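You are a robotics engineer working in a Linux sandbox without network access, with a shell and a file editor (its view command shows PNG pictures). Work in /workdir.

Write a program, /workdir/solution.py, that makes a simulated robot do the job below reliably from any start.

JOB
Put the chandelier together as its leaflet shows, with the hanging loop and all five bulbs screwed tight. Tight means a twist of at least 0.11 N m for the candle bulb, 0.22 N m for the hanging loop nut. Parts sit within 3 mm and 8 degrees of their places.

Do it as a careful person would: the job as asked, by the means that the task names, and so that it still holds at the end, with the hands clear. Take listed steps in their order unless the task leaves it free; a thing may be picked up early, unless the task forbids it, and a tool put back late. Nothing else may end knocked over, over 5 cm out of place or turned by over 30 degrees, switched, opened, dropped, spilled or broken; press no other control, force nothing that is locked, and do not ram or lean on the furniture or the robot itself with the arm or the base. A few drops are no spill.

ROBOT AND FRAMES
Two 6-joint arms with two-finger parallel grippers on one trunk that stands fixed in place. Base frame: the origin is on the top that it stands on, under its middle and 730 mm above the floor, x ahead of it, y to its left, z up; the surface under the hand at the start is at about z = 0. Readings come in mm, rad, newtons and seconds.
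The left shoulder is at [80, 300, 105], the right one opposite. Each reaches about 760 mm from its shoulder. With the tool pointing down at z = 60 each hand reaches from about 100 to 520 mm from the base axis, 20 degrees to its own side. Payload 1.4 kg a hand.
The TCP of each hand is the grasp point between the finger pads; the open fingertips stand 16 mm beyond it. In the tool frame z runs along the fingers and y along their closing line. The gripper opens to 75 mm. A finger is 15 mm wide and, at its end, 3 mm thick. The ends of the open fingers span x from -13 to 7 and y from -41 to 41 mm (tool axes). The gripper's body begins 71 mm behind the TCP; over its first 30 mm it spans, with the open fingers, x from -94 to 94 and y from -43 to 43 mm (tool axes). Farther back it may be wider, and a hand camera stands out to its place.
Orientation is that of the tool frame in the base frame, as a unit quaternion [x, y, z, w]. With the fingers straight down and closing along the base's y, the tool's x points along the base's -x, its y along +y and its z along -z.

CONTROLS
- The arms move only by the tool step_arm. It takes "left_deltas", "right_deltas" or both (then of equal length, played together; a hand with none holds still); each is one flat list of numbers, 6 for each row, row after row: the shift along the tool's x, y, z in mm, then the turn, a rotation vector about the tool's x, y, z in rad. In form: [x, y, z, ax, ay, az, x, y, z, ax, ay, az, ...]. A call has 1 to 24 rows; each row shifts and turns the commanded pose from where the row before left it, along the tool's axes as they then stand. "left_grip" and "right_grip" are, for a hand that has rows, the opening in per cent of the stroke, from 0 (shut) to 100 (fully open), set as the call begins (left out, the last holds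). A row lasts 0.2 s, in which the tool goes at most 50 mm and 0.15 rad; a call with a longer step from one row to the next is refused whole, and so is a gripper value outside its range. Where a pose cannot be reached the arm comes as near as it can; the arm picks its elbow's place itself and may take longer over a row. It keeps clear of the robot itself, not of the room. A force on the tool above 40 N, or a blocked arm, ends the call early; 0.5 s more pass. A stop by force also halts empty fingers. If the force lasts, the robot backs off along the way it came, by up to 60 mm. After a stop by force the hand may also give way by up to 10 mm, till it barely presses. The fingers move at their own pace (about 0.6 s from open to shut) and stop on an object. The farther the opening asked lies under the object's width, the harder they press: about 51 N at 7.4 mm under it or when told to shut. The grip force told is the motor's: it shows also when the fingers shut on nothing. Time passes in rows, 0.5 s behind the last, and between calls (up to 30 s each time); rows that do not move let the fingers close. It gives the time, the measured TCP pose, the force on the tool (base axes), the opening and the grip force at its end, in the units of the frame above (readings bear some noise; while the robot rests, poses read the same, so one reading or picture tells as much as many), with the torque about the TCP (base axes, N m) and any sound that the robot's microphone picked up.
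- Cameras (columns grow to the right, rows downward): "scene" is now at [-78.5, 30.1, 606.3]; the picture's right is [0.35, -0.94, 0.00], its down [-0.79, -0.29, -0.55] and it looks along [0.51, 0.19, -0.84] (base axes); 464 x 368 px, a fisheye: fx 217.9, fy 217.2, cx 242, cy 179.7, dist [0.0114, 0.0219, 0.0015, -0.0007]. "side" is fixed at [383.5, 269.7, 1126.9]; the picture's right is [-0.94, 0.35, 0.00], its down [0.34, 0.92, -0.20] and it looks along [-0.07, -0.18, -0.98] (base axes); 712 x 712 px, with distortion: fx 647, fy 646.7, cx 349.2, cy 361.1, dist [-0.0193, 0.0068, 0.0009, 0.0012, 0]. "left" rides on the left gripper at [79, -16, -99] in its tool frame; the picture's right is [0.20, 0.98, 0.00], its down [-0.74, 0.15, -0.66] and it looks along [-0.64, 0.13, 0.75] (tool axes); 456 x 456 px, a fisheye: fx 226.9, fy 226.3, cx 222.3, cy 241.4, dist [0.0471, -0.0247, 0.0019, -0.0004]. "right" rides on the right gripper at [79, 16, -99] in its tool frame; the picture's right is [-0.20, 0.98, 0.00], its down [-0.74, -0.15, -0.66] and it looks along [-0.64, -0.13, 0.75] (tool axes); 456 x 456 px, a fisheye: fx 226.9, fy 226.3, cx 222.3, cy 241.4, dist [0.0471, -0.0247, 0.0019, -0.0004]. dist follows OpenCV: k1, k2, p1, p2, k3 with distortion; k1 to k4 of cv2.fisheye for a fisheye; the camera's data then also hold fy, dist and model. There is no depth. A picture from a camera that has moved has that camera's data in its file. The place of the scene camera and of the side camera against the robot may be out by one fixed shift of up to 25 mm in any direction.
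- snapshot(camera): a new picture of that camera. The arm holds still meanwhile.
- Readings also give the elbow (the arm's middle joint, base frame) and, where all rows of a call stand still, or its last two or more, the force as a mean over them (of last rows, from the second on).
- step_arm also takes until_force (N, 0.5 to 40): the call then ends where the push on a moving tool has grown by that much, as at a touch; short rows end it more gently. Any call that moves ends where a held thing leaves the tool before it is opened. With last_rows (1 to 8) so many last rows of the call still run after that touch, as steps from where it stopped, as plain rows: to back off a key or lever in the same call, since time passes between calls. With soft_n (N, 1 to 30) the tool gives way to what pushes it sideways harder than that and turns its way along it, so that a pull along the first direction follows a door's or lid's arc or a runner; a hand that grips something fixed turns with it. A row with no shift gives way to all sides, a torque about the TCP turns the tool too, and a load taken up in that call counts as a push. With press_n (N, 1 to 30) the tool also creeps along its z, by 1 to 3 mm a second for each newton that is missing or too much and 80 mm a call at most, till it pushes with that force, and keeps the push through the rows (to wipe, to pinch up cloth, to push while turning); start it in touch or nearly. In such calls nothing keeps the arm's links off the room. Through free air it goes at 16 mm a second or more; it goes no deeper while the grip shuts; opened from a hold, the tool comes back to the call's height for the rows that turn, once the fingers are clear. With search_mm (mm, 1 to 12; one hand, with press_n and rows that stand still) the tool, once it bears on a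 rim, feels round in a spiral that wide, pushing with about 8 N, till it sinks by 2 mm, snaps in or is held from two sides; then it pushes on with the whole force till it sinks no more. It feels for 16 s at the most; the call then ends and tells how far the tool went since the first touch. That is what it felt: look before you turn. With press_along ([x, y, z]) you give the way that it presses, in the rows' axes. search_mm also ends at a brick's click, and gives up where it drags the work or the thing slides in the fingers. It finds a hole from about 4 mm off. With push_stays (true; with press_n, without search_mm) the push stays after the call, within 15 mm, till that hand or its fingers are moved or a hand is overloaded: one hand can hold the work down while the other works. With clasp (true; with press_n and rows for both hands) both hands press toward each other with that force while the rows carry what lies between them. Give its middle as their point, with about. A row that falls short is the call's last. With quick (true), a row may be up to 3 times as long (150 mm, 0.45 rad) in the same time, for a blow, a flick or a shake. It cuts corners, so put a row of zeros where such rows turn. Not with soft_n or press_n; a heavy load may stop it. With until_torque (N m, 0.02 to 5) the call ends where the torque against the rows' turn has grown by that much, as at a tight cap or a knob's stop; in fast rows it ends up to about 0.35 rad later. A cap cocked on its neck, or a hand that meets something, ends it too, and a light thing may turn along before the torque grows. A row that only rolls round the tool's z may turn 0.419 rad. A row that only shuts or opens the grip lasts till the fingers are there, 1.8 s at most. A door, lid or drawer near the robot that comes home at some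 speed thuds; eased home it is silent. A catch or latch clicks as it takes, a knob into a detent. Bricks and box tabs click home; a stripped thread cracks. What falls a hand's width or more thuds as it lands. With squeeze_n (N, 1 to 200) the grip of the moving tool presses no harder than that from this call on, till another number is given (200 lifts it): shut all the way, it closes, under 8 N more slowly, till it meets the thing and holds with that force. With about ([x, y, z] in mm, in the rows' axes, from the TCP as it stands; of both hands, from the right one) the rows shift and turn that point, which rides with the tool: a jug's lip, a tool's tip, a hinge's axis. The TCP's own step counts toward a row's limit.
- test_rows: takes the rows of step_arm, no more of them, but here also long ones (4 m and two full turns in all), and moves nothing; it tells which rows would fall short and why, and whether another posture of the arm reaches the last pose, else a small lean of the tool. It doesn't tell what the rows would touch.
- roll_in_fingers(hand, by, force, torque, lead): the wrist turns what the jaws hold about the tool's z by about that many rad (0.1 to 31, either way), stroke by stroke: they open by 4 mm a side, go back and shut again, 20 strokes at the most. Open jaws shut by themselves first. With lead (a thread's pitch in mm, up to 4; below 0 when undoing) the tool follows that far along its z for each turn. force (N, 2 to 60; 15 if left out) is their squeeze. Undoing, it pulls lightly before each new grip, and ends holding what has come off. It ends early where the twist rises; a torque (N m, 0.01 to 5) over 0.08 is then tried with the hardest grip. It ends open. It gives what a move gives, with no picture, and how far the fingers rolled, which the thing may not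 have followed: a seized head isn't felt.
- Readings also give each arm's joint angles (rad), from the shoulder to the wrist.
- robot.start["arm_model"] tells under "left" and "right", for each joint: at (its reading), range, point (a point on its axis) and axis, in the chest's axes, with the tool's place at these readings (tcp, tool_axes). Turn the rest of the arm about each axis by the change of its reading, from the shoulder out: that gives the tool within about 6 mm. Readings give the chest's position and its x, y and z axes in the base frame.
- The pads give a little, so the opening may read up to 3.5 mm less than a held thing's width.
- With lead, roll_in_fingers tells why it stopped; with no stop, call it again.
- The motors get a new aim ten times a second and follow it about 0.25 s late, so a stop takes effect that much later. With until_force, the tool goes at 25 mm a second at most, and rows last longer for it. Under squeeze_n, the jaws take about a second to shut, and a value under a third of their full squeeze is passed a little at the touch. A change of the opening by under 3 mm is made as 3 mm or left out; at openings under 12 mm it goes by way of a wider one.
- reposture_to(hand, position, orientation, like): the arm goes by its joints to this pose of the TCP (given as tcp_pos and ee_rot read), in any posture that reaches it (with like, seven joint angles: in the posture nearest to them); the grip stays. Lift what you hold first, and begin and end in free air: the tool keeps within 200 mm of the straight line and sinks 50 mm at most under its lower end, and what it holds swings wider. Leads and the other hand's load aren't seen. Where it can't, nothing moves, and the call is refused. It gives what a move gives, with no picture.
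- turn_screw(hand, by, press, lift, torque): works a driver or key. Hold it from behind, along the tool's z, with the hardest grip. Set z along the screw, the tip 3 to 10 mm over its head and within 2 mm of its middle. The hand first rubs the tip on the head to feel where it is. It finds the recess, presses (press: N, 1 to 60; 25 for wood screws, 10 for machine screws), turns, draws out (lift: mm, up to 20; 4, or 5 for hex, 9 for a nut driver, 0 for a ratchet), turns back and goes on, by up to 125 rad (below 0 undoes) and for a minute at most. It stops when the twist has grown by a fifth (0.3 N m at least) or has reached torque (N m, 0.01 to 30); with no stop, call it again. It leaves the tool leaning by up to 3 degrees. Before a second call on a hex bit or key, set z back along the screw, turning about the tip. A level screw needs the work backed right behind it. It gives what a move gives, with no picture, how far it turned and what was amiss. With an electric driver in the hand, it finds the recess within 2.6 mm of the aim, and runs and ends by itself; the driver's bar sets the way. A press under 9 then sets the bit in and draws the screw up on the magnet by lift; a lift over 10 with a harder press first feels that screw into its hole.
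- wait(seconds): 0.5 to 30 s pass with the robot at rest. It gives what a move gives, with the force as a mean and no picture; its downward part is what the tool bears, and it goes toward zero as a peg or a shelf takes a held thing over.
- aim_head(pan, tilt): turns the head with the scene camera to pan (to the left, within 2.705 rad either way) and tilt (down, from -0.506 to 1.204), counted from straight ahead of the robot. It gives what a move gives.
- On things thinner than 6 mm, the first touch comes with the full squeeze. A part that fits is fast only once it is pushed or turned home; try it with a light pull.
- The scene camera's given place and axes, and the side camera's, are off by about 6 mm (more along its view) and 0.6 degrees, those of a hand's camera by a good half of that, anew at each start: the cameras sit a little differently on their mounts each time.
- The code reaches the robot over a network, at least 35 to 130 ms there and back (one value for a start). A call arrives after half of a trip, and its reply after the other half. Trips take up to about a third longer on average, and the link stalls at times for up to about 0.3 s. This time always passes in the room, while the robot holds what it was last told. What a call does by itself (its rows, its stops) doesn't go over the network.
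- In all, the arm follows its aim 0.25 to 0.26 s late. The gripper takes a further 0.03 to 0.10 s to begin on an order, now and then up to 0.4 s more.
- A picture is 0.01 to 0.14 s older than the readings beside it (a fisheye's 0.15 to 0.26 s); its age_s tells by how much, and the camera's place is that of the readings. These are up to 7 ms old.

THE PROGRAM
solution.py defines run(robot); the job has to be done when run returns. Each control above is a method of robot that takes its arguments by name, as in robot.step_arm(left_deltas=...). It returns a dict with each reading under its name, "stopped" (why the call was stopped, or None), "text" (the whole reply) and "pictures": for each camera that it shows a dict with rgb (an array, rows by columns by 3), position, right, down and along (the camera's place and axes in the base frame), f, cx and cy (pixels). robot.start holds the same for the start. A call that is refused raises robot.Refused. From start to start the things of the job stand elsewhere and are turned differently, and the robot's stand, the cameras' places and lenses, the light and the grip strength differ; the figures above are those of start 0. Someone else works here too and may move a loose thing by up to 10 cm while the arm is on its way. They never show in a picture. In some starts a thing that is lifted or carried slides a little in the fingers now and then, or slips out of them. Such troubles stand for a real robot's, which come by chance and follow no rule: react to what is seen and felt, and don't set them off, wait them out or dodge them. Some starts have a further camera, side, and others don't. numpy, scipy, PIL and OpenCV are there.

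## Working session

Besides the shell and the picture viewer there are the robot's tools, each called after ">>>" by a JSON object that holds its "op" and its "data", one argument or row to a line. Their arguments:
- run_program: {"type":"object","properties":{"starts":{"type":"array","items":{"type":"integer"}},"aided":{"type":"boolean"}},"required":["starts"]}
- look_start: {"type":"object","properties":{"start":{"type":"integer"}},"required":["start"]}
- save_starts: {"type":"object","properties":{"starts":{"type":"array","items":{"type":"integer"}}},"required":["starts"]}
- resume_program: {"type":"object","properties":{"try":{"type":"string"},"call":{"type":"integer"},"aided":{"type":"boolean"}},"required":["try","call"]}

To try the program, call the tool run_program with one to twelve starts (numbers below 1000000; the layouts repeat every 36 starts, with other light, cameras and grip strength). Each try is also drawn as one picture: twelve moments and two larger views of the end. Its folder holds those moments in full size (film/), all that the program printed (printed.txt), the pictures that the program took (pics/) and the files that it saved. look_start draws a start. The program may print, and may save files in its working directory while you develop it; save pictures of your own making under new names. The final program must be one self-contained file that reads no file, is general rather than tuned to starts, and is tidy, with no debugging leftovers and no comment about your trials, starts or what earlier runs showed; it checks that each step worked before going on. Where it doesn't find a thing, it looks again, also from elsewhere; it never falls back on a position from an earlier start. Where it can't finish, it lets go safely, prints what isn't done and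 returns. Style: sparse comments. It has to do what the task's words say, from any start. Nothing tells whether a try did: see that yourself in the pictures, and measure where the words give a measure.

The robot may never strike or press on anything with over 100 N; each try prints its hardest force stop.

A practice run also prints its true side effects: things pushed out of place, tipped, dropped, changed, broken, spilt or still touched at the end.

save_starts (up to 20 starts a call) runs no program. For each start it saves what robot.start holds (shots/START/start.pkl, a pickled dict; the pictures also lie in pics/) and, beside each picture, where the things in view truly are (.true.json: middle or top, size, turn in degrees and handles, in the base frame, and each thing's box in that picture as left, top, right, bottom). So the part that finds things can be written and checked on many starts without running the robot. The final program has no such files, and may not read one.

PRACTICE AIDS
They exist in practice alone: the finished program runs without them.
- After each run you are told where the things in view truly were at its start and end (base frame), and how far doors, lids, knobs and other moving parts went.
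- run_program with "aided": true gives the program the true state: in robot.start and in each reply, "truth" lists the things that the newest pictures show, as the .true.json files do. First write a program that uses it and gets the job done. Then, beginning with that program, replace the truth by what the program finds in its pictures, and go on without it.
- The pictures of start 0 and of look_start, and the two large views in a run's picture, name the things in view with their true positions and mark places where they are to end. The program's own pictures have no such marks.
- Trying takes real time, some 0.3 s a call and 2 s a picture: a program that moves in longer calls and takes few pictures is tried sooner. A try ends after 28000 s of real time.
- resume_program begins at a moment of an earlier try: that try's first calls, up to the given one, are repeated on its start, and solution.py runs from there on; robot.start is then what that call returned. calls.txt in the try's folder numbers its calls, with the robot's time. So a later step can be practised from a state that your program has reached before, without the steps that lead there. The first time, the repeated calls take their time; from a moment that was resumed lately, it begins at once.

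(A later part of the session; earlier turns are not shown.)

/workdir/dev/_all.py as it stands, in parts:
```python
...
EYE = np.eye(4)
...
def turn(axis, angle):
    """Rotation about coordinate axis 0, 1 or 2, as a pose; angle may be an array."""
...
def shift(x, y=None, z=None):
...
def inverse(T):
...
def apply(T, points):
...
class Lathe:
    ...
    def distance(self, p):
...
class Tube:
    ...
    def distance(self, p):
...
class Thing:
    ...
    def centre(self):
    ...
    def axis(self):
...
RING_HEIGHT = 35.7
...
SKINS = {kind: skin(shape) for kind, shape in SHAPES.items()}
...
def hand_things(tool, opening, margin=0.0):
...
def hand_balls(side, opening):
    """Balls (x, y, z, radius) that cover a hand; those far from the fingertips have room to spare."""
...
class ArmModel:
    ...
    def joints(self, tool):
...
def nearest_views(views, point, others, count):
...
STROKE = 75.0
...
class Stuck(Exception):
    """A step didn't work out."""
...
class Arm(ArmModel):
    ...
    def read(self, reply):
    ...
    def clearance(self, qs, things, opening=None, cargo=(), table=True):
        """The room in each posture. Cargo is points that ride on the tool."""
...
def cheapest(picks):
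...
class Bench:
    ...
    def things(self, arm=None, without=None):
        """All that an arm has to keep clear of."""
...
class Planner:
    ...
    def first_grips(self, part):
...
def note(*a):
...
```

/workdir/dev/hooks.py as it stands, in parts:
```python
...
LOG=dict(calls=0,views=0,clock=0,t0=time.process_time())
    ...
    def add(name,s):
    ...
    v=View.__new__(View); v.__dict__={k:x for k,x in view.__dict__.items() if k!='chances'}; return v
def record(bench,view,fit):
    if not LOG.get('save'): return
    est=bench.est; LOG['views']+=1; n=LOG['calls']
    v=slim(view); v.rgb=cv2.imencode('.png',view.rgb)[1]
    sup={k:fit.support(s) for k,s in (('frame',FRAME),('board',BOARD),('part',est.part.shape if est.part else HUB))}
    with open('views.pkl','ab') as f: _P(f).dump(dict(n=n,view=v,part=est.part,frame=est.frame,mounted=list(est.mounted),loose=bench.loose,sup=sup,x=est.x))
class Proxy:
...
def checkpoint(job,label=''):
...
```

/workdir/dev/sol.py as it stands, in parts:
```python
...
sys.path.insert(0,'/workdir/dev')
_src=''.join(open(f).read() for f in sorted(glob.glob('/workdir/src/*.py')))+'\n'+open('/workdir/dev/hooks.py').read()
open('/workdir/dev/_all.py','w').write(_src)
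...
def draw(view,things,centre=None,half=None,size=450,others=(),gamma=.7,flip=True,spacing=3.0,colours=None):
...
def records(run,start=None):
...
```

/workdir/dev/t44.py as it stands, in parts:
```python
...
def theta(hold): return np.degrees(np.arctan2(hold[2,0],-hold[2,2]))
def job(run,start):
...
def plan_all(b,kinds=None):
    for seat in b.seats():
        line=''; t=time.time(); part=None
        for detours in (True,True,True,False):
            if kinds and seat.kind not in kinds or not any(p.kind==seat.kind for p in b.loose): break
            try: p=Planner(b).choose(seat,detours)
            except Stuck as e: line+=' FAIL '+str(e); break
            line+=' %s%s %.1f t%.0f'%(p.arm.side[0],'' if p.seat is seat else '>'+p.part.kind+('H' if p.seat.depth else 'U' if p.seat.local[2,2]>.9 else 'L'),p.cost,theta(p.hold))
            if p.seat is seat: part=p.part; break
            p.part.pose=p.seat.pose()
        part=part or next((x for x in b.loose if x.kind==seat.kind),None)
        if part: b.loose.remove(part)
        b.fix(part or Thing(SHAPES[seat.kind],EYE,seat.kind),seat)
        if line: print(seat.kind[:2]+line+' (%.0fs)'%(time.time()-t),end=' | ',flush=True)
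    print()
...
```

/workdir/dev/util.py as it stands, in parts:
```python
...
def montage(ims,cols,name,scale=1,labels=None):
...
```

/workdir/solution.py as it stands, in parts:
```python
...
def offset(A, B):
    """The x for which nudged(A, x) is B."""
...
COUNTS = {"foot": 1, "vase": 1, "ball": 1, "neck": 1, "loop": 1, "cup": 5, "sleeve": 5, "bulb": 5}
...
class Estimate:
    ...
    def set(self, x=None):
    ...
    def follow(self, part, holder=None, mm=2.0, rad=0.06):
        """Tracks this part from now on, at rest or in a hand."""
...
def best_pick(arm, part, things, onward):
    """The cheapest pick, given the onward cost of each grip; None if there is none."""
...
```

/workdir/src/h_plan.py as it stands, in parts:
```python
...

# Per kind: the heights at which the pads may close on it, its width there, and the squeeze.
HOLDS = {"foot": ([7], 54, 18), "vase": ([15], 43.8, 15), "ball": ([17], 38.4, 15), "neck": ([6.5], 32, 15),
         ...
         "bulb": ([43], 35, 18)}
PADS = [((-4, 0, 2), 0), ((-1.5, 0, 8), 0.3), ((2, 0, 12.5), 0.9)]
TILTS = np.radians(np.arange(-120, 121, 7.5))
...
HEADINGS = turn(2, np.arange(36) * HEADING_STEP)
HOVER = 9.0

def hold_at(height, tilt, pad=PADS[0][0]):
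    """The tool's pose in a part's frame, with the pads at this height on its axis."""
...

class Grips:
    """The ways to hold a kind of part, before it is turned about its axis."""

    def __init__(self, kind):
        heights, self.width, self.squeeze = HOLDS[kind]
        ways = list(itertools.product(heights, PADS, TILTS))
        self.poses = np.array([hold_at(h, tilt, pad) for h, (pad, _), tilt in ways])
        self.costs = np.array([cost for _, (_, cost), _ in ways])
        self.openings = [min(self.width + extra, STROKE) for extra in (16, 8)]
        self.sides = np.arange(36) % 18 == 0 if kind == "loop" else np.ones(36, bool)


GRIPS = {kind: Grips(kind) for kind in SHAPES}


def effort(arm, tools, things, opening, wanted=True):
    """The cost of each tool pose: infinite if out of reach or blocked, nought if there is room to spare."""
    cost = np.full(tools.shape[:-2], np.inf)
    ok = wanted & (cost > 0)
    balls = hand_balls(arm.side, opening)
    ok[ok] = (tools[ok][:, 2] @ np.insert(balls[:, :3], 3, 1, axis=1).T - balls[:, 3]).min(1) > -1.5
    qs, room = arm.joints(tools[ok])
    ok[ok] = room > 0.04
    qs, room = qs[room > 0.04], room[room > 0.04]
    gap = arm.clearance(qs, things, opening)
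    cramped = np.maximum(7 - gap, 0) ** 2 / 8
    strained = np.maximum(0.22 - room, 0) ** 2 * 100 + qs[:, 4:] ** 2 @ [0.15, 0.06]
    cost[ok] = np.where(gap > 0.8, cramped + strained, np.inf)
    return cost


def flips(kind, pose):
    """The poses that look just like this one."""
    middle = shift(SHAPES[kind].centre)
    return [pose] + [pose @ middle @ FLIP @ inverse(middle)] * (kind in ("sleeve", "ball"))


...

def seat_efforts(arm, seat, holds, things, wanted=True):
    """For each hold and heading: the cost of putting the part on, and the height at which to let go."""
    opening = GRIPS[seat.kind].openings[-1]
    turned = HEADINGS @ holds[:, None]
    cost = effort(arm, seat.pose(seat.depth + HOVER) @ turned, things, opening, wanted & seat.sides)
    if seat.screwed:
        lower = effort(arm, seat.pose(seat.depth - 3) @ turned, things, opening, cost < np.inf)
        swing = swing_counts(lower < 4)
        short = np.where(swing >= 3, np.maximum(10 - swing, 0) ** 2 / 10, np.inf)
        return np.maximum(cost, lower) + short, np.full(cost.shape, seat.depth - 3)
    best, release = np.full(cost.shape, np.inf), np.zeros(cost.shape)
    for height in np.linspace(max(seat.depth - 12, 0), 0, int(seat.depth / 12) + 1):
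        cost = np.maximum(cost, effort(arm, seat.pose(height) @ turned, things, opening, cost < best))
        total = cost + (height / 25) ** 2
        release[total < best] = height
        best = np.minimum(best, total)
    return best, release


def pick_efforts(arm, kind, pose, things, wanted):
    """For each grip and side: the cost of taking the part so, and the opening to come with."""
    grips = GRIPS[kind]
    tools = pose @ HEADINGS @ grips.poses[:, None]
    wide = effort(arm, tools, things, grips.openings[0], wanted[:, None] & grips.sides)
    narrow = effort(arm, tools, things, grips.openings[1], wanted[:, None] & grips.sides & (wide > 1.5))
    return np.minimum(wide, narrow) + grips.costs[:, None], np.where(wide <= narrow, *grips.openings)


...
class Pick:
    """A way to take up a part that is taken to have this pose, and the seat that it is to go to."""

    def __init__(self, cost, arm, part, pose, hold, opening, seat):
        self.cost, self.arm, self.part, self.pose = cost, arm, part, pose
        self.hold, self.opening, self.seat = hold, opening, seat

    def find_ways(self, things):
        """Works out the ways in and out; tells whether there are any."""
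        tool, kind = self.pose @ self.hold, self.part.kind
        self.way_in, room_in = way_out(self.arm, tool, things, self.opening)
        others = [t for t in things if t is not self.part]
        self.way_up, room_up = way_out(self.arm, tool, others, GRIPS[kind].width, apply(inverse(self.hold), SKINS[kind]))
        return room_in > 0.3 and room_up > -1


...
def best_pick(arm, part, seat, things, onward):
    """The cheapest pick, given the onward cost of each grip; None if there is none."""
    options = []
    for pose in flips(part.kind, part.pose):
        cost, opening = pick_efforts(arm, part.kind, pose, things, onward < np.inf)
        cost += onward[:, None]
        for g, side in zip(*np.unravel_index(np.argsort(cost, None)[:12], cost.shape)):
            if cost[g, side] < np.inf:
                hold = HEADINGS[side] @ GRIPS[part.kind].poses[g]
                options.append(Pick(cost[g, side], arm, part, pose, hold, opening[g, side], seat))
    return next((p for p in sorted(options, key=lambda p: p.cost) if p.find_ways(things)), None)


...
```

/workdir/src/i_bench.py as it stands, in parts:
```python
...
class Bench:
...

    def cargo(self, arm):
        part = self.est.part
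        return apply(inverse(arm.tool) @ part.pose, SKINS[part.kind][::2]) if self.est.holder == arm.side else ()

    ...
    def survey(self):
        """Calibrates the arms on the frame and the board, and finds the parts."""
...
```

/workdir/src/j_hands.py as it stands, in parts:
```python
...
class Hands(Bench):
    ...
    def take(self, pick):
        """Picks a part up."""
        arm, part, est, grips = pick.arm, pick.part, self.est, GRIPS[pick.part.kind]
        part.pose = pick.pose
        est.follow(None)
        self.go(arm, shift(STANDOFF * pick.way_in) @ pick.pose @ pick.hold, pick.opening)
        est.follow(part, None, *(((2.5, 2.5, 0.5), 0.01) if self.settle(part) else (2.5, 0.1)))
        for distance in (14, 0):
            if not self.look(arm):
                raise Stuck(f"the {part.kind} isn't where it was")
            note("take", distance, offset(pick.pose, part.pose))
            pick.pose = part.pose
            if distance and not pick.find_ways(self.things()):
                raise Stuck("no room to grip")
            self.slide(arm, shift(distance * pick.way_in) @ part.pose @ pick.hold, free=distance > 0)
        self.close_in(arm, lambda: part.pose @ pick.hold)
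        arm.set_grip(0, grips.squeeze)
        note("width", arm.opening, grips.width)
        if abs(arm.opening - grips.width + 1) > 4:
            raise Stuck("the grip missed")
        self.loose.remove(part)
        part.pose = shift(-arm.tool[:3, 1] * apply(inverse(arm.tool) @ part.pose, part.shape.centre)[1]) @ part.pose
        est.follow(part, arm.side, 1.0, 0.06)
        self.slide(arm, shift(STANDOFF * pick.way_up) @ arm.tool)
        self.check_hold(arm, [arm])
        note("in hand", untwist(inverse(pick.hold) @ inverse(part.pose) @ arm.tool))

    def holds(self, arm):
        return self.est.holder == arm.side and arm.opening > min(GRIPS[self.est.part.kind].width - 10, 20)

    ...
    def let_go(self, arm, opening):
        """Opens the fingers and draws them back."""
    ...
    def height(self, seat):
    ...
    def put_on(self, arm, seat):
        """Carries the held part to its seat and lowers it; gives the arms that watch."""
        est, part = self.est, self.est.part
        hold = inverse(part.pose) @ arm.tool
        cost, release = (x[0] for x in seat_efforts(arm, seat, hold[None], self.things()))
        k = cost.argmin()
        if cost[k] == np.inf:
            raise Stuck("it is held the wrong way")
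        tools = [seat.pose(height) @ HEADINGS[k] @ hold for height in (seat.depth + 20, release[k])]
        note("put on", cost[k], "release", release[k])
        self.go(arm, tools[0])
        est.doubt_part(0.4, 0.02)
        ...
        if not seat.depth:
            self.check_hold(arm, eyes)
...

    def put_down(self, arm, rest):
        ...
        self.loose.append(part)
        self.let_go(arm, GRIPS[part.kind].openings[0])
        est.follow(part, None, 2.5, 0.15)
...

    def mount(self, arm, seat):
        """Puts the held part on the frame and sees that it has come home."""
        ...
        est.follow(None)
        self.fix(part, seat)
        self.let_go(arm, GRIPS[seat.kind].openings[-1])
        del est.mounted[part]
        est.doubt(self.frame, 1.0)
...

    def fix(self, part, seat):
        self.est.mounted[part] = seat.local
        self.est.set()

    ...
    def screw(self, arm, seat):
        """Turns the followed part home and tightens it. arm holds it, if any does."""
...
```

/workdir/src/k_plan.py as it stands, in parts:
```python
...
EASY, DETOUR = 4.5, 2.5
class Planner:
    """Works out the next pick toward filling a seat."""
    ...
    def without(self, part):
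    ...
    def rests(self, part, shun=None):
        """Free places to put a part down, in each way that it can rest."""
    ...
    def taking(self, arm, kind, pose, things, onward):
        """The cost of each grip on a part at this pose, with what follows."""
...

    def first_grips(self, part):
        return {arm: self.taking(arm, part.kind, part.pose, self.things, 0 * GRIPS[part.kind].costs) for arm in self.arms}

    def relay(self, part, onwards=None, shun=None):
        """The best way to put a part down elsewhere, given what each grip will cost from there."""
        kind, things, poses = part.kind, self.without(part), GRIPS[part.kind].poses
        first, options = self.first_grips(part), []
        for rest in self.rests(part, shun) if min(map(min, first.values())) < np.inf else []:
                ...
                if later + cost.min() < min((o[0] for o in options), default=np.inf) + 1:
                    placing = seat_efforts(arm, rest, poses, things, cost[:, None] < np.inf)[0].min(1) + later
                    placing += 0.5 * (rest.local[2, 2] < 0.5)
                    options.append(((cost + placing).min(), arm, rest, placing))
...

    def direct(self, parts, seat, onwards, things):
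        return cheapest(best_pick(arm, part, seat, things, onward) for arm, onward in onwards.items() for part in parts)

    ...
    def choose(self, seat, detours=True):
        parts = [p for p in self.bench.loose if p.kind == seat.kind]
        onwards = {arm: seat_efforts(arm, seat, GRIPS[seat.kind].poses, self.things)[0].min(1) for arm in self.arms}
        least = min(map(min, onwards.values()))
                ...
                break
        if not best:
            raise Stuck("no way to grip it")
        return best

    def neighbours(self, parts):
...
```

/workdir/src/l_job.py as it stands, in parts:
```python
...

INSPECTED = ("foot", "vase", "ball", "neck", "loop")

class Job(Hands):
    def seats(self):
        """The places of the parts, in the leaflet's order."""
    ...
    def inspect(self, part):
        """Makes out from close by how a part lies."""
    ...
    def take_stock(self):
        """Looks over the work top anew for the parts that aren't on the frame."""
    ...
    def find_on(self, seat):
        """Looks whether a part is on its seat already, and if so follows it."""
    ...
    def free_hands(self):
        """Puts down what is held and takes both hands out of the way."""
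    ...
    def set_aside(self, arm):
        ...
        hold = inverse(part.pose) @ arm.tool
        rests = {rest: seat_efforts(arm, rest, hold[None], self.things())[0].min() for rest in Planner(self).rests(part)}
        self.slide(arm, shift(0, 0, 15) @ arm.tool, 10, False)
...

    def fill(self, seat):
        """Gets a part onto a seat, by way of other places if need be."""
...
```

View /workdir/view/a.png

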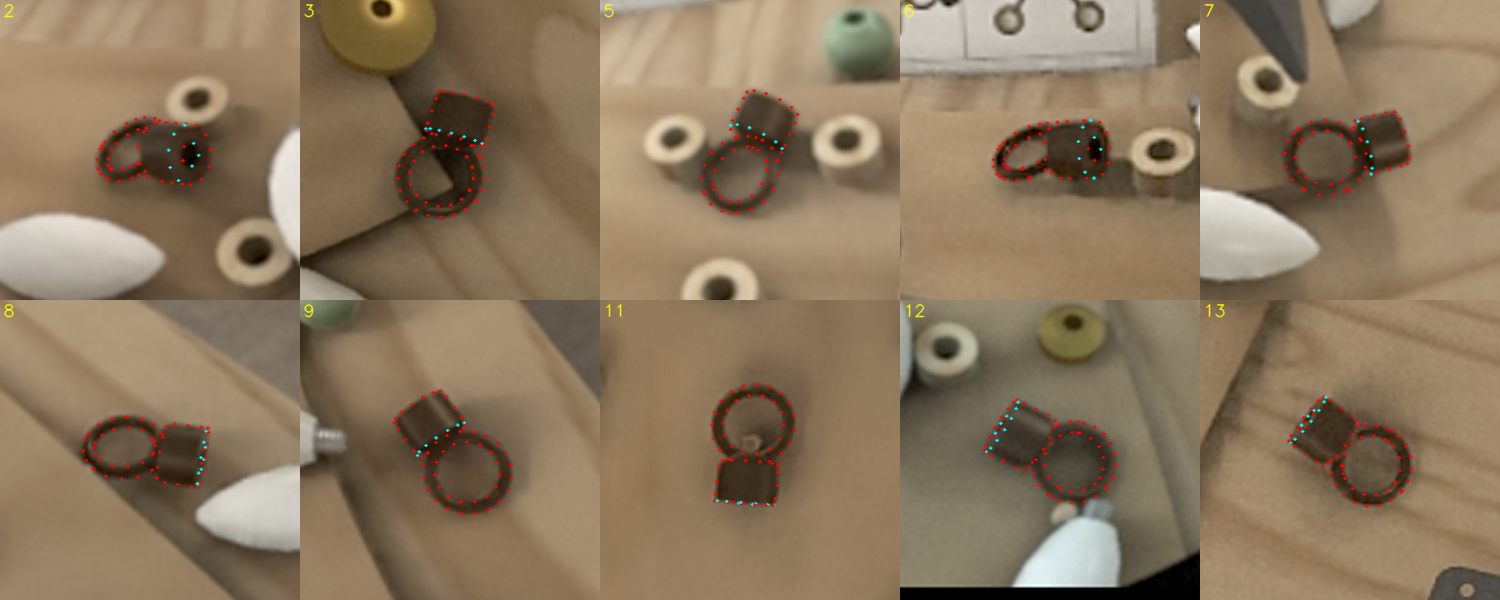

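```bash
cd /workdir && python3 - <<'E'
def sub(f,a,b,n=1):
    s=open(f).read(); assert s.count(a)>=1,(f,a); open(f,'w').write(s.replace(a,b) if n==0 else s.replace(a,b,n))
f='src/h_plan.py'
s=open(f).read()
a=s.index('# Per kind: the heights'); b=s.index('PADS = ')
s=s[:a]+'''# Per kind: the squeeze, and where the pads may close on it (height, width there, cost).
HOLDS = {"foot": (18, [(7, 54, 0)]), "vase": (15, [(15, 43.8, 0)]), "ball": (15, [(17, 38.4, 0)]),
         "neck": (15, [(6.5, 32, 0)]), "loop": (25, [(RING_HEIGHT, 37.2, 0), (12, 25.8, 0), (6, 25.8, 0.3)]),
         "cup": (10, [(9.5, 52, 0)]), "sleeve": (9, [(12, 25, 0), (28, 25, 0), (44, 25, 0)]),
         "bulb": (18, [(43, 35, 0), (34, 34.4, 0.8), (52, 34, 0.8)])}
'''+s[b:]
a=s.index('class Grips:'); b=s.index('GRIPS = ')
s=s[:a]+'''class Grips:
    """The ways to hold a kind of part, before it is turned about its axis."""

    def __init__(self, kind):
        self.squeeze, places = HOLDS[kind]
        ways = [(hold_at(h, tilt, pad), width, cost + extra)
                for (h, width, cost), (pad, extra), tilt in itertools.product(places, PADS, TILTS)]
        ways = [w for w in ways if self.is_clean(kind, *w[:2])]
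        self.poses, self.widths, self.costs = map(np.array, zip(*ways))
        self.sides = np.arange(36) % 18 == 0 if kind == "loop" else np.ones(36, bool)

    @staticmethod
    def is_clean(kind, hold, width):
        """Whether the fingers touch the part nowhere else."""
        points = apply(inverse(hold), SKINS[kind])
        return min(t.distance(points).min() for t in hand_things(EYE, width + 5)) > 1


def opened(width, extra):
    return np.minimum(width + extra, STROKE)


'''+s[b:]
a=s.index('def effort('); b=s.index('def flips')
s=s[:a]+'''def effort(arm, tools, things, opening, wanted=True):
    """The cost of each tool pose: infinite if out of reach or blocked, nought if there is room to spare."""
    cost = np.full(tools.shape[:-2], np.inf)
    for value in np.unique(opening):
        ok = wanted & (opening == value) & (cost > 0)
        balls = hand_balls(arm.side, value)
        ok[ok] = (tools[ok][:, 2] @ np.insert(balls[:, :3], 3, 1, axis=1).T - balls[:, 3]).min(1) > -1.5
        qs, room = arm.joints(tools[ok])
        ok[ok] = room > 0.04
        qs, room = qs[room > 0.04], room[room > 0.04]
        gap = arm.clearance(qs, things, value)
        cramped = np.maximum(7 - gap, 0) ** 2 / 8
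        strained = np.maximum(0.22 - room, 0) ** 2 * 100 + qs[:, 4:] ** 2 @ [0.15, 0.06]
        cost[ok] = np.where(gap > 0.8, cramped + strained, np.inf)
    return cost


'''+s[b:]
open(f,'w').write(s)
sub(f,'''def seat_efforts(arm, seat, holds, things, wanted=True):''','''def seat_efforts(arm, seat, holds, widths, things, wanted=True):''')
sub(f,'''    opening = GRIPS[seat.kind].openings[-1]
    turned''','''    opening = opened(np.max(widths), NARROW)
    turned''')
sub(f,'''    wide = effort(arm, tools, things, grips.openings[0], wanted[:, None] & grips.sides)
    narrow = effort(arm, tools, things, grips.openings[1], wanted[:, None] & grips.sides & (wide > 1.5))
    return np.minimum(wide, narrow) + grips.costs[:, None], np.where(wide <= narrow, *grips.openings)''','''    openings, wanted = [opened(grips.widths[:, None], extra) for extra in (WIDE, NARROW)], wanted[:, None] & grips.sides
    wide = effort(arm, tools, things, openings[0], wanted)
    narrow = effort(arm, tools, things, openings[1], wanted & (wide > 1.5))
    return np.minimum(wide, narrow) + grips.costs[:, None], np.where(wide <= narrow, *openings)''')
sub(f,'HOVER = 9.0','HOVER, WIDE, NARROW = 9.0, 16.0, 8.0')
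sub(f,'''    def __init__(self, cost, arm, part, pose, hold, opening, seat):
        self.cost, self.arm, self.part, self.pose = cost, arm, part, pose
        self.hold, self.opening, self.seat = hold, opening, seat
''','''    def __init__(self, cost, arm, part, pose, hold, width, opening, seat):
        self.cost, self.arm, self.part, self.pose = cost, arm, part, pose
        self.hold, self.width, self.opening, self.seat = hold, width, opening, seat
''')
sub(f,'others, GRIPS[kind].width, apply','others, self.width, apply')
sub(f,'''    options = []
    for pose in flips''','''    grips, options = GRIPS[part.kind], []
    for pose in flips''')
sub(f,'''HEADINGS[side] @ GRIPS[part.kind].poses[g]
                options.append(Pick(cost[g, side], arm, part, pose, hold, opening[g, side], seat))''','''HEADINGS[side] @ grips.poses[g]
                options.append(Pick(cost[g, side], arm, part, pose, hold, grips.widths[g], opening[g, side], seat))''')
f='src/k_plan.py'
sub(f,'kind, things, poses = part.kind, self.without(part), GRIPS[part.kind].poses','kind, things, grips = part.kind, self.without(part), GRIPS[part.kind]')
sub(f,'''placing = seat_efforts(arm, rest, poses, things, cost[:, None] < np.inf)[0].min(1) + later
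                    placing += 0.5 * (rest.local[2, 2] < 0.5)''','''placing = seat_efforts(arm, rest, grips.poses, grips.widths, things, cost[:, None] < np.inf)[0]
                    placing = placing.min(1) + later + 0.5 * (rest.local[2, 2] < 0.5)''')
sub(f,'''        parts = [p for p in self.bench.loose if p.kind == seat.kind]
        onwards = {arm: seat_efforts(arm, seat, GRIPS[seat.kind].poses, self.things)[0].min(1) for arm in self.arms}''','''        parts, grips = [p for p in self.bench.loose if p.kind == seat.kind], GRIPS[seat.kind]
        onwards = {arm: seat_efforts(arm, seat, grips.poses, grips.widths, self.things)[0].min(1) for arm in self.arms}''')
f='src/j_hands.py'
sub(f,'note("width", arm.opening, grips.width)','note("width", arm.opening, pick.width)')
sub(f,'abs(arm.opening - grips.width + 1) > 4','abs(arm.opening - pick.width + 1) > 4')
sub(f,'arm.opening > min(GRIPS[self.est.part.kind].width - 10, 20)','arm.opening > GRIPS[self.est.part.kind].widths.min() - 10')
sub(f,'seat_efforts(arm, seat, hold[None], self.things())','seat_efforts(arm, seat, hold[None], arm.opening + 2, self.things())')
sub(f,'self.let_go(arm, GRIPS[part.kind].openings[0])','self.let_go(arm, opened(arm.opening + 2, WIDE))')
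sub(f,'self.let_go(arm, GRIPS[seat.kind].openings[-1])','self.let_go(arm, opened(arm.opening + 2, NARROW + 2))')
sub('src/l_job.py','''        rests = {rest: seat_efforts(arm, rest, hold[None], self.things())[0].min() for rest in Planner(self).rests(part)}''','''        rests = {rest: seat_efforts(arm, rest, hold[None], arm.opening + 2, self.things())[0].min()
                 for rest in Planner(self).rests(part)}''')
E
sed -i 's/\bopened(/widened(/g' src/*.py
cd dev && python3 - <<'E'
from t44 import *
for k,g in GRIPS.items(): print(k,len(g.poses))
g=GRIPS['loop']
for w in (25.8,37.2): print(w,[(round(-theta(T)),round(apply(T,(0,0,0))[2])) for T in g.poses[g.widths==w]][:200:3])
for start in (2,3,4,5,6,7,8,9,11,12,13):
    print(start,end=' '); plan_all(job(19,start),['loop'])
E
```

```text
foot 99
vase 99
ball 99
neck 99
loop 213
cup 99
sleeve 297
bulb 297
25.8 [(-120, 14), (-97, 16), (-75, 16), (-52, 16), (105, 8), (-120, 9), (-97, 12), (-75, 16), (-52, 18), (83, 12), (105, 8), (-120, 4), (-97, 8), (-75, 13), (-52, 18), (-30, 22), (90, 14), (113, 9), (-112, 9), (-90, 10), (-68, 10), (-45, 10), (83, 2), (105, 2), (-120, 3), (-97, 6), (-75, 10), (-52, 12), (-30, 14), (90, 4), (113, 2), (-112, -1), (-90, 4), (-68, 9), (-45, 13), (-22, 17), (83, 10), (105, 5)]
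37.2 [(-120, 38), (-97, 39), (-75, 40), (-52, 40), (-30, 39), (-7, 38), (15, 37), (38, 35), (60, 33), (83, 32), (105, 31), (-120, 33), (-97, 36), (-75, 39), (-52, 42), (-30, 43), (-7, 44), (15, 43), (38, 41), (60, 38), (83, 35), (105, 32), (-120, 28), (-97, 32), (-75, 37), (-52, 42), (-30, 46), (-7, 48), (15, 48), (38, 47), (60, 44), (83, 39), (105, 34)]
2 lo r>bulbH 3.0 t-60 r>bulbL 4.0 t75 FAIL no way to grip it (9s) | 
3 lo r>loopL 7.5 t112 r 1.7 t-68 (2s) | 
4 lo r 4.5 t-83 (0s) | 
5 lo r>loopL 6.4 t90 r 1.8 t-68 (2s) | 
6 lo r>loopL 5.3 t-113 r 1.7 t-68 (2s) | 
7 lo r>loopL 5.2 t97 r 1.7 t-68 (2s) | 
8 lo r>loopL 5.4 t-105 r 1.8 t-68 (2s) | 
9 lo r>loopL 5.2 t105 r 1.8 t-68 (2s) | 
11 lo r 0.8 t-53 (0s) | 
12 lo r>loopL 5.2 t120 r 1.8 t-68 (2s) | 
13 lo r>loopL 5.2 t120 r 1.8 t-68 (2s) | 
```

```bash
cd /workdir/dev && python3 - <<'E'
from t44 import *
b=job(19,2); p=next(p for p in b.loose if p.kind=='loop'); P=Planner(b); print(b.est.x[72:78])
base=P.things
for name,drop in (('none',[]),('loose',[t for t in b.loose if t is not p]),('frame',[b.frame]),('jig',list(b.est.jig)),('self',[p]),('leaf',b.furniture),('frame+loose',[b.frame]+[t for t in b.loose if t is not p]),('jig+loose',list(b.est.jig)+[t for t in b.loose if t is not p])):
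    P.things=[t for t in base if t not in drop]; print(name,[round(float(min(x)),1) for x in P.first_grips(p).values()])
ims=[]
for start,kind in ((2,'loop'),(4,'bulb')):
    b=job(19,start); R=records(19,start); n=R[-1]['n']; V=[opened(r) for r in R if r['n']==n]; P=Planner(b)
    for p in b.loose:
        if p.kind==kind:
            c=[round(float(min(x)),1) for x in P.first_grips(p).values()]; print(start,kind,p.centre.round(),p.axis,c)
            if min(c)>6:
                for v in nearest_views(V,p.centre,[b.frame],2): ims.append(draw(v,[p],p.centre,170,size=400,spacing=5))
montage(ims,4,'a')
E
```

```text
[388.8   89.36  -0.01 369.64  89.51  -0.  ]
none [inf, inf]
loose [inf, inf]
frame [inf, 2.8]
jig [inf, 0.6]
self [inf, inf]
leaf [inf, inf]
frame+loose [inf, 2.8]
jig+loose [inf, 0.6]
2 loop [ 462. -110.   24.] [ 0.24  0.93 -0.29] [inf, inf]
4 bulb [ 154. -148.   16.] [ 0.41 -0.91 -0.1 ] [0.3, 0.2]
4 bulb [ 459. -366.   17.] [-0.55  0.83 -0.09] [inf, 0.3]
4 bulb [ 278. -193.   29.] [-0.48 -0.87  0.12] [1.0, 0.3]
4 bulb [ 427. -192.   30.] [ 0.94 -0.34  0.11] [4.6, 2.0]
4 bulb [ 580. -211.   16.] [ 0.26 -0.94  0.21] [inf, inf]
```

View /workdir/view/a.png

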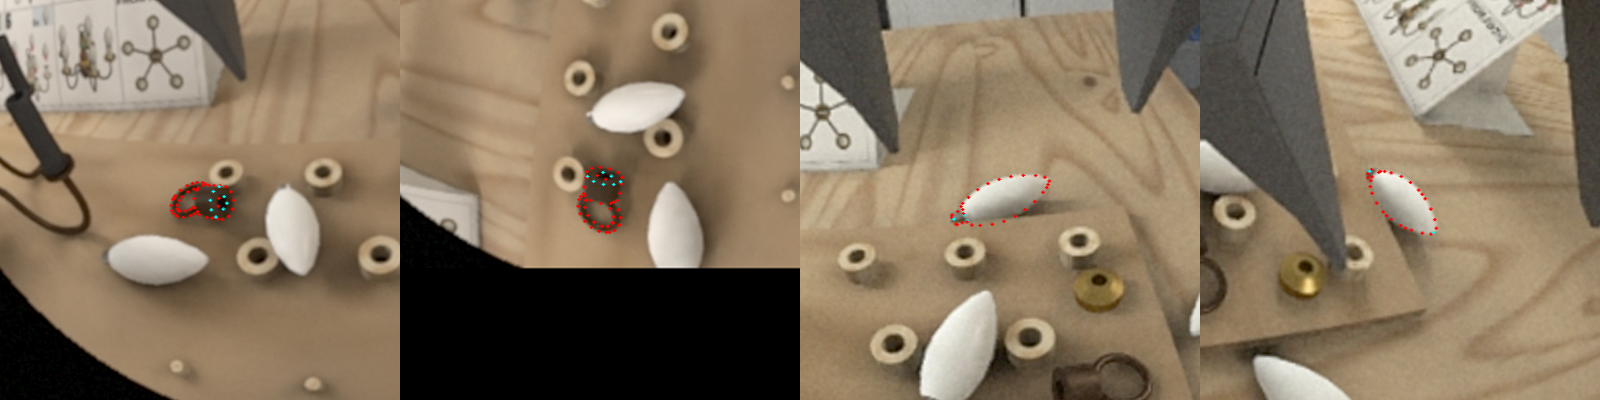

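```bash
cd /workdir && python3 - <<'E'
def sub(f,a,b,n=1):
    s=open(f).read(); assert s.count(a)>=1,(f,a); open(f,'w').write(s.replace(a,b) if n==0 else s.replace(a,b,n))
f='src/h_plan.py'
sub(f,'''        ways = [w for w in ways if self.is_clean(kind, *w[:2])]
''','''        if kind == "loop":
            ring = shift(0, 0, RING_HEIGHT)
            ways += [(ring @ turn(0, skew) @ inverse(ring) @ hold, width, cost + 0.8)
                     for hold, width, cost in ways[33:99] for skew in (-0.6, -0.3, 0.3, 0.6)]
        ways = [w for w in ways if self.is_clean(kind, *w[:2])]
''')
sub(f,'((2, 0, 12.5), 0.9)]','((2, 0, 12.5), 0.9), ((1.5, 0, 15), 3)]')
sub(f,'ways[33:99] for skew in (-0.6, -0.3, 0.3, 0.6)]','ways if width > 30 and 0 < cost < 1 for skew in (-0.6, -0.3, 0.3, 0.6)]')
f='src/k_plan.py'
sub(f,'''        if not best:
            raise Stuck("no way to grip it")
        return best
''','''        return best
''')
sub('src/i_bench.py','''    def cargo(self, arm):''','''    def allow_touch(self, depth, part=None):
        """Lets the fingers graze the board and all loose parts but one."""
        for thing in (*self.loose, *self.est.jig):
            thing.margin = {"slab": -1.5 - depth, "peg": -depth / 4}.get(thing.kind, -depth * (thing is not part))

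    def cargo(self, arm):''')
sub('dev/t44.py',"""            try: p=Planner(b).choose(seat,detours)
""","""            try:
                for touch in (0,3,6):
                    b.allow_touch(touch); p=Planner(b).choose(seat,detours)
                    if p: break
                    line+=' touch'
                b.allow_touch(0)
                if not p: raise Stuck('')
""")
E
cd dev && python3 - <<'E'
from t44 import *
print(len(GRIPS['loop'].poses))
for start in (2,3,4,5,12):
    print(start,end=' '); plan_all(job(19,start),['loop'])
plan_all(job(19,4),['bulb'])
E
```

```text
462
2 lo r>bulbH 3.0 t-60 r>bulbL 4.0 t75 touch touch r>loopL 10.8 t-120 r 1.7 t-68 (20s) | 
3 lo r>loopL 7.5 t112 r 1.7 t-68 (4s) | 
4 lo r 4.2 t-83 (1s) | 
5 lo r>loopL 6.4 t90 r 1.8 t-68 (4s) | 
12 lo r>loopL 5.2 t120 r 1.8 t-68 (3s) | 
bu r>bulbH 3.4 t52 l 0.1 t-53 (7s) | bu r>bulbH 3.2 t45 r 0.1 t-53 (10s) | bu r>bulbH 3.3 t52 l 0.1 t-53 (10s) | bu r 3.1 t-90 (1s) | bu r 7.3 t-83 (6s) | 
```

```bash
cd /workdir && python3 - <<'E'
def sub(f,a,b,n=1):
    s=open(f).read(); assert s.count(a)>=1,(f,a); open(f,'w').write(s.replace(a,b) if n==0 else s.replace(a,b,n))
f='src/k_plan.py'
s=open(f).read()
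s=s[:s.index('    def direct(')]+'''    def blocker(self, part):
        """The neighbour that is most in the way of gripping a part, if any is."""
        def cost_without(gone):
            return min(30, *map(min, self.first_grips(part, [t for t in self.things if t not in gone]).values()))

        gaps = {t: t.distance(apply(part.pose, SKINS[part.kind])).min() for t in self.bench.loose if t is not part}
        near = sorted((t for t in gaps if gaps[t] < 80), key=gaps.get)
        return min(near, key=lambda t: cost_without([t])) if cost_without(near) < cost_without([]) - 3 else None

    def choose(self, seat, detours):
        """A pick for this seat; or, if that isn't easy, one that makes it easier. None if there is none."""
        parts, grips = [p for p in self.bench.loose if p.kind == seat.kind], GRIPS[seat.kind]
        onwards = {arm: seat_efforts(arm, seat, grips.poses, grips.widths, self.things)[0].min(1) for arm in self.arms}
        easy = min(map(min, onwards.values())) + EASY
        if easy == np.inf:
            return None
        best = cheapest(best_pick(arm, part, seat, self.things, onwards[arm]) for arm in self.arms for part in parts)
        if best and (best.cost < easy or not detours):
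            return best
        for part in sorted(parts, key=lambda p: min(map(min, self.first_grips(p, self.things).values()))):
            best = cheapest([best, self.relay(part, onwards)])
            if best and best.cost < easy + DETOUR:
                return best
        for part in [best.part] if best else parts:
            if (other := self.blocker(part)) and (pick := self.relay(other, shun=part)):
                return pick if not best or pick.cost + 2 < best.cost else best
        return best
'''
open(f,'w').write(s)
sub(f,'''    def first_grips(self, part):
        return {arm: self.taking(arm, part.kind, part.pose, self.things, 0 * GRIPS[part.kind].costs) for arm in self.arms}''','''    def first_grips(self, part, things):
        return {arm: self.taking(arm, part.kind, part.pose, things, 0 * GRIPS[part.kind].costs) for arm in self.arms}''')
sub(f,'self.first_grips(part), []','self.first_grips(part, self.things), []')
sub('src/i_bench.py','''depth, part=None):
        """Lets the fingers graze the board and all loose parts but one."""''','''depth):
        """Lets the fingers graze the board and the loose parts."""''')
sub('src/i_bench.py','-depth * (thing is not part))','-depth)')
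f='src/l_job.py'
s=open(f).read()
s=s[:s.index('    def fill(')]+'''    def next_pick(self, seat, detours):
        parts = [p for p in self.loose if p.kind == seat.kind]
        if not parts:
            raise Stuck(f"no {seat.kind} in sight")
        if seat.kind in INSPECTED:
            self.inspect(parts[0])
        for depth in (0, 3, 6):
            self.allow_touch(depth)
            if pick := Planner(self).choose(seat, detours):
                note("PICK", pick.part.kind, pick.arm.side, pick.cost, "direct" if pick.seat is seat else "relay", depth,
                     pick.part.centre, np.degrees(np.arctan2(-pick.hold[2, 0], -pick.hold[2, 2])))
                return pick
        raise Stuck("no way to grip it and put it on")

    def fetch(self, seat):
        """Gets a part onto a seat, by way of other places if need be."""
        for detours in (True, True, True, False, False):
            try:
                pick = self.next_pick(seat, detours)
                self.take(pick)
            finally:
                self.allow_touch(0)
            if pick.seat is seat:
                return self.mount(pick.arm, seat)
            self.put_down(pick.arm, pick.seat)
        raise Stuck("no good grip")

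    def fill(self, seat):
        """Tells whether the seat could be filled."""
        for attempt in range(ATTEMPTS):
            try:
                if attempt:
                    self.free_hands()
                    if part := self.find_on(seat):
                        self.finish(part, seat)
                        return True
                    self.take_stock()
                self.fetch(seat)
                return True
            except Stuck as trouble:
                print(f"{seat.kind}: {trouble}")
                note("TROUBLE", trouble)
        return False

    def finish(self, part, seat):
        """Brings home a part that is on its seat already."""
        if seat.screwed:
            return self.screw(None, seat)
        if self.height(seat) > 2.8:
            self.est.follow(None)
            self.loose.append(part)
            return self.fetch(seat)
        self.est.follow(None)
        self.fix(part, seat)
'''
open(f,'w').write(s)
sub(f,'INSPECTED = ','ATTEMPTS = 4\nINSPECTED = ')
sub('src/j_hands.py','''        self.fix(part, seat)
        est.mounted[part] = seat.local @ turn(2, offset(seat.pose(), part.pose)[5])
''','''        self.fix(part, seat)
''')
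sub('src/j_hands.py','''        self.est.mounted[part] = seat.local
''','''        local = inverse(seat.pose()) @ part.pose
        self.est.mounted[part] = seat.local @ turn(2, np.arctan2(local[1, 0], local[0, 0]))
''')
sub('dev/hooks.py',"""def record(bench,view,fit):""","""def start_no(): return int(os.getcwd().split('start')[-1].split('_')[0])
def record(bench,view,fit):""")
E
cat > dev/r_full.py <<'E'
def work(b,first=0,only=None,limit=1e9):
    dead=set()
    for k,seat in enumerate(b.order):
        if k<first or only and k not in only or (seat.kind in INSPECTED and 'column' in dead): continue
        if LOG['clock']>limit: break
        b.at=k; checkpoint(b,'SEAT %d %s'%(k,seat.kind))
        if not b.fill(seat):
            note('FAILED',k,seat.kind); dead.add('column' if seat.kind in INSPECTED else seat.kind+str(k))
            try: b.free_hands()
            except Stuck as e: note('free_hands',e)
            if len(dead)>2: break
    b.free_hands(); checkpoint(b,'END')
def guarded(robot,f):
    import traceback
    robot=Proxy(robot); LOG['save']=True
    try: f(robot)
    except Exception: traceback.print_exc(file=sys.stdout)
def fresh(robot):
    b=Job(robot); b.survey(); b.order=b.seats(); note('found',{k:n for k in COUNTS if (n:=sum(p.kind==k for p in b.loose))!=COUNTS[k]}); return b
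E
cat > dev/r_a.py <<'E'
def run(robot):
    global ATTEMPTS; ATTEMPTS=2
    guarded(robot,lambda r: work(fresh(r),only={3:[0,1,2,3,4],5:[0,1,2,3,4],7:[5,7,9,10,12,14,15],8:[5,6,8,10,11,13,16]}[start_no()]))
E
cat > dev/mk.sh <<'E'
#!/bin/sh
# dev build: source + hooks + the given run() file
cd /workdir && cat src/*.py dev/hooks.py dev/r_full.py "$1" > solution.py && python3 -m py_compile solution.py && rm -rf __pycache__
E
dev/mk.sh dev/r_a.py; python3 -m pyflakes solution.py 2>&1 | head; cd dev; python3 - <<'E'
from t44 import *
plan_all(job(19,2),['loop'])
E
```

```text
python3.13: No module named pyflakes
lo touch touch r>loopL 10.8 t-120 r 2.8 t-83 (8s) | 
```

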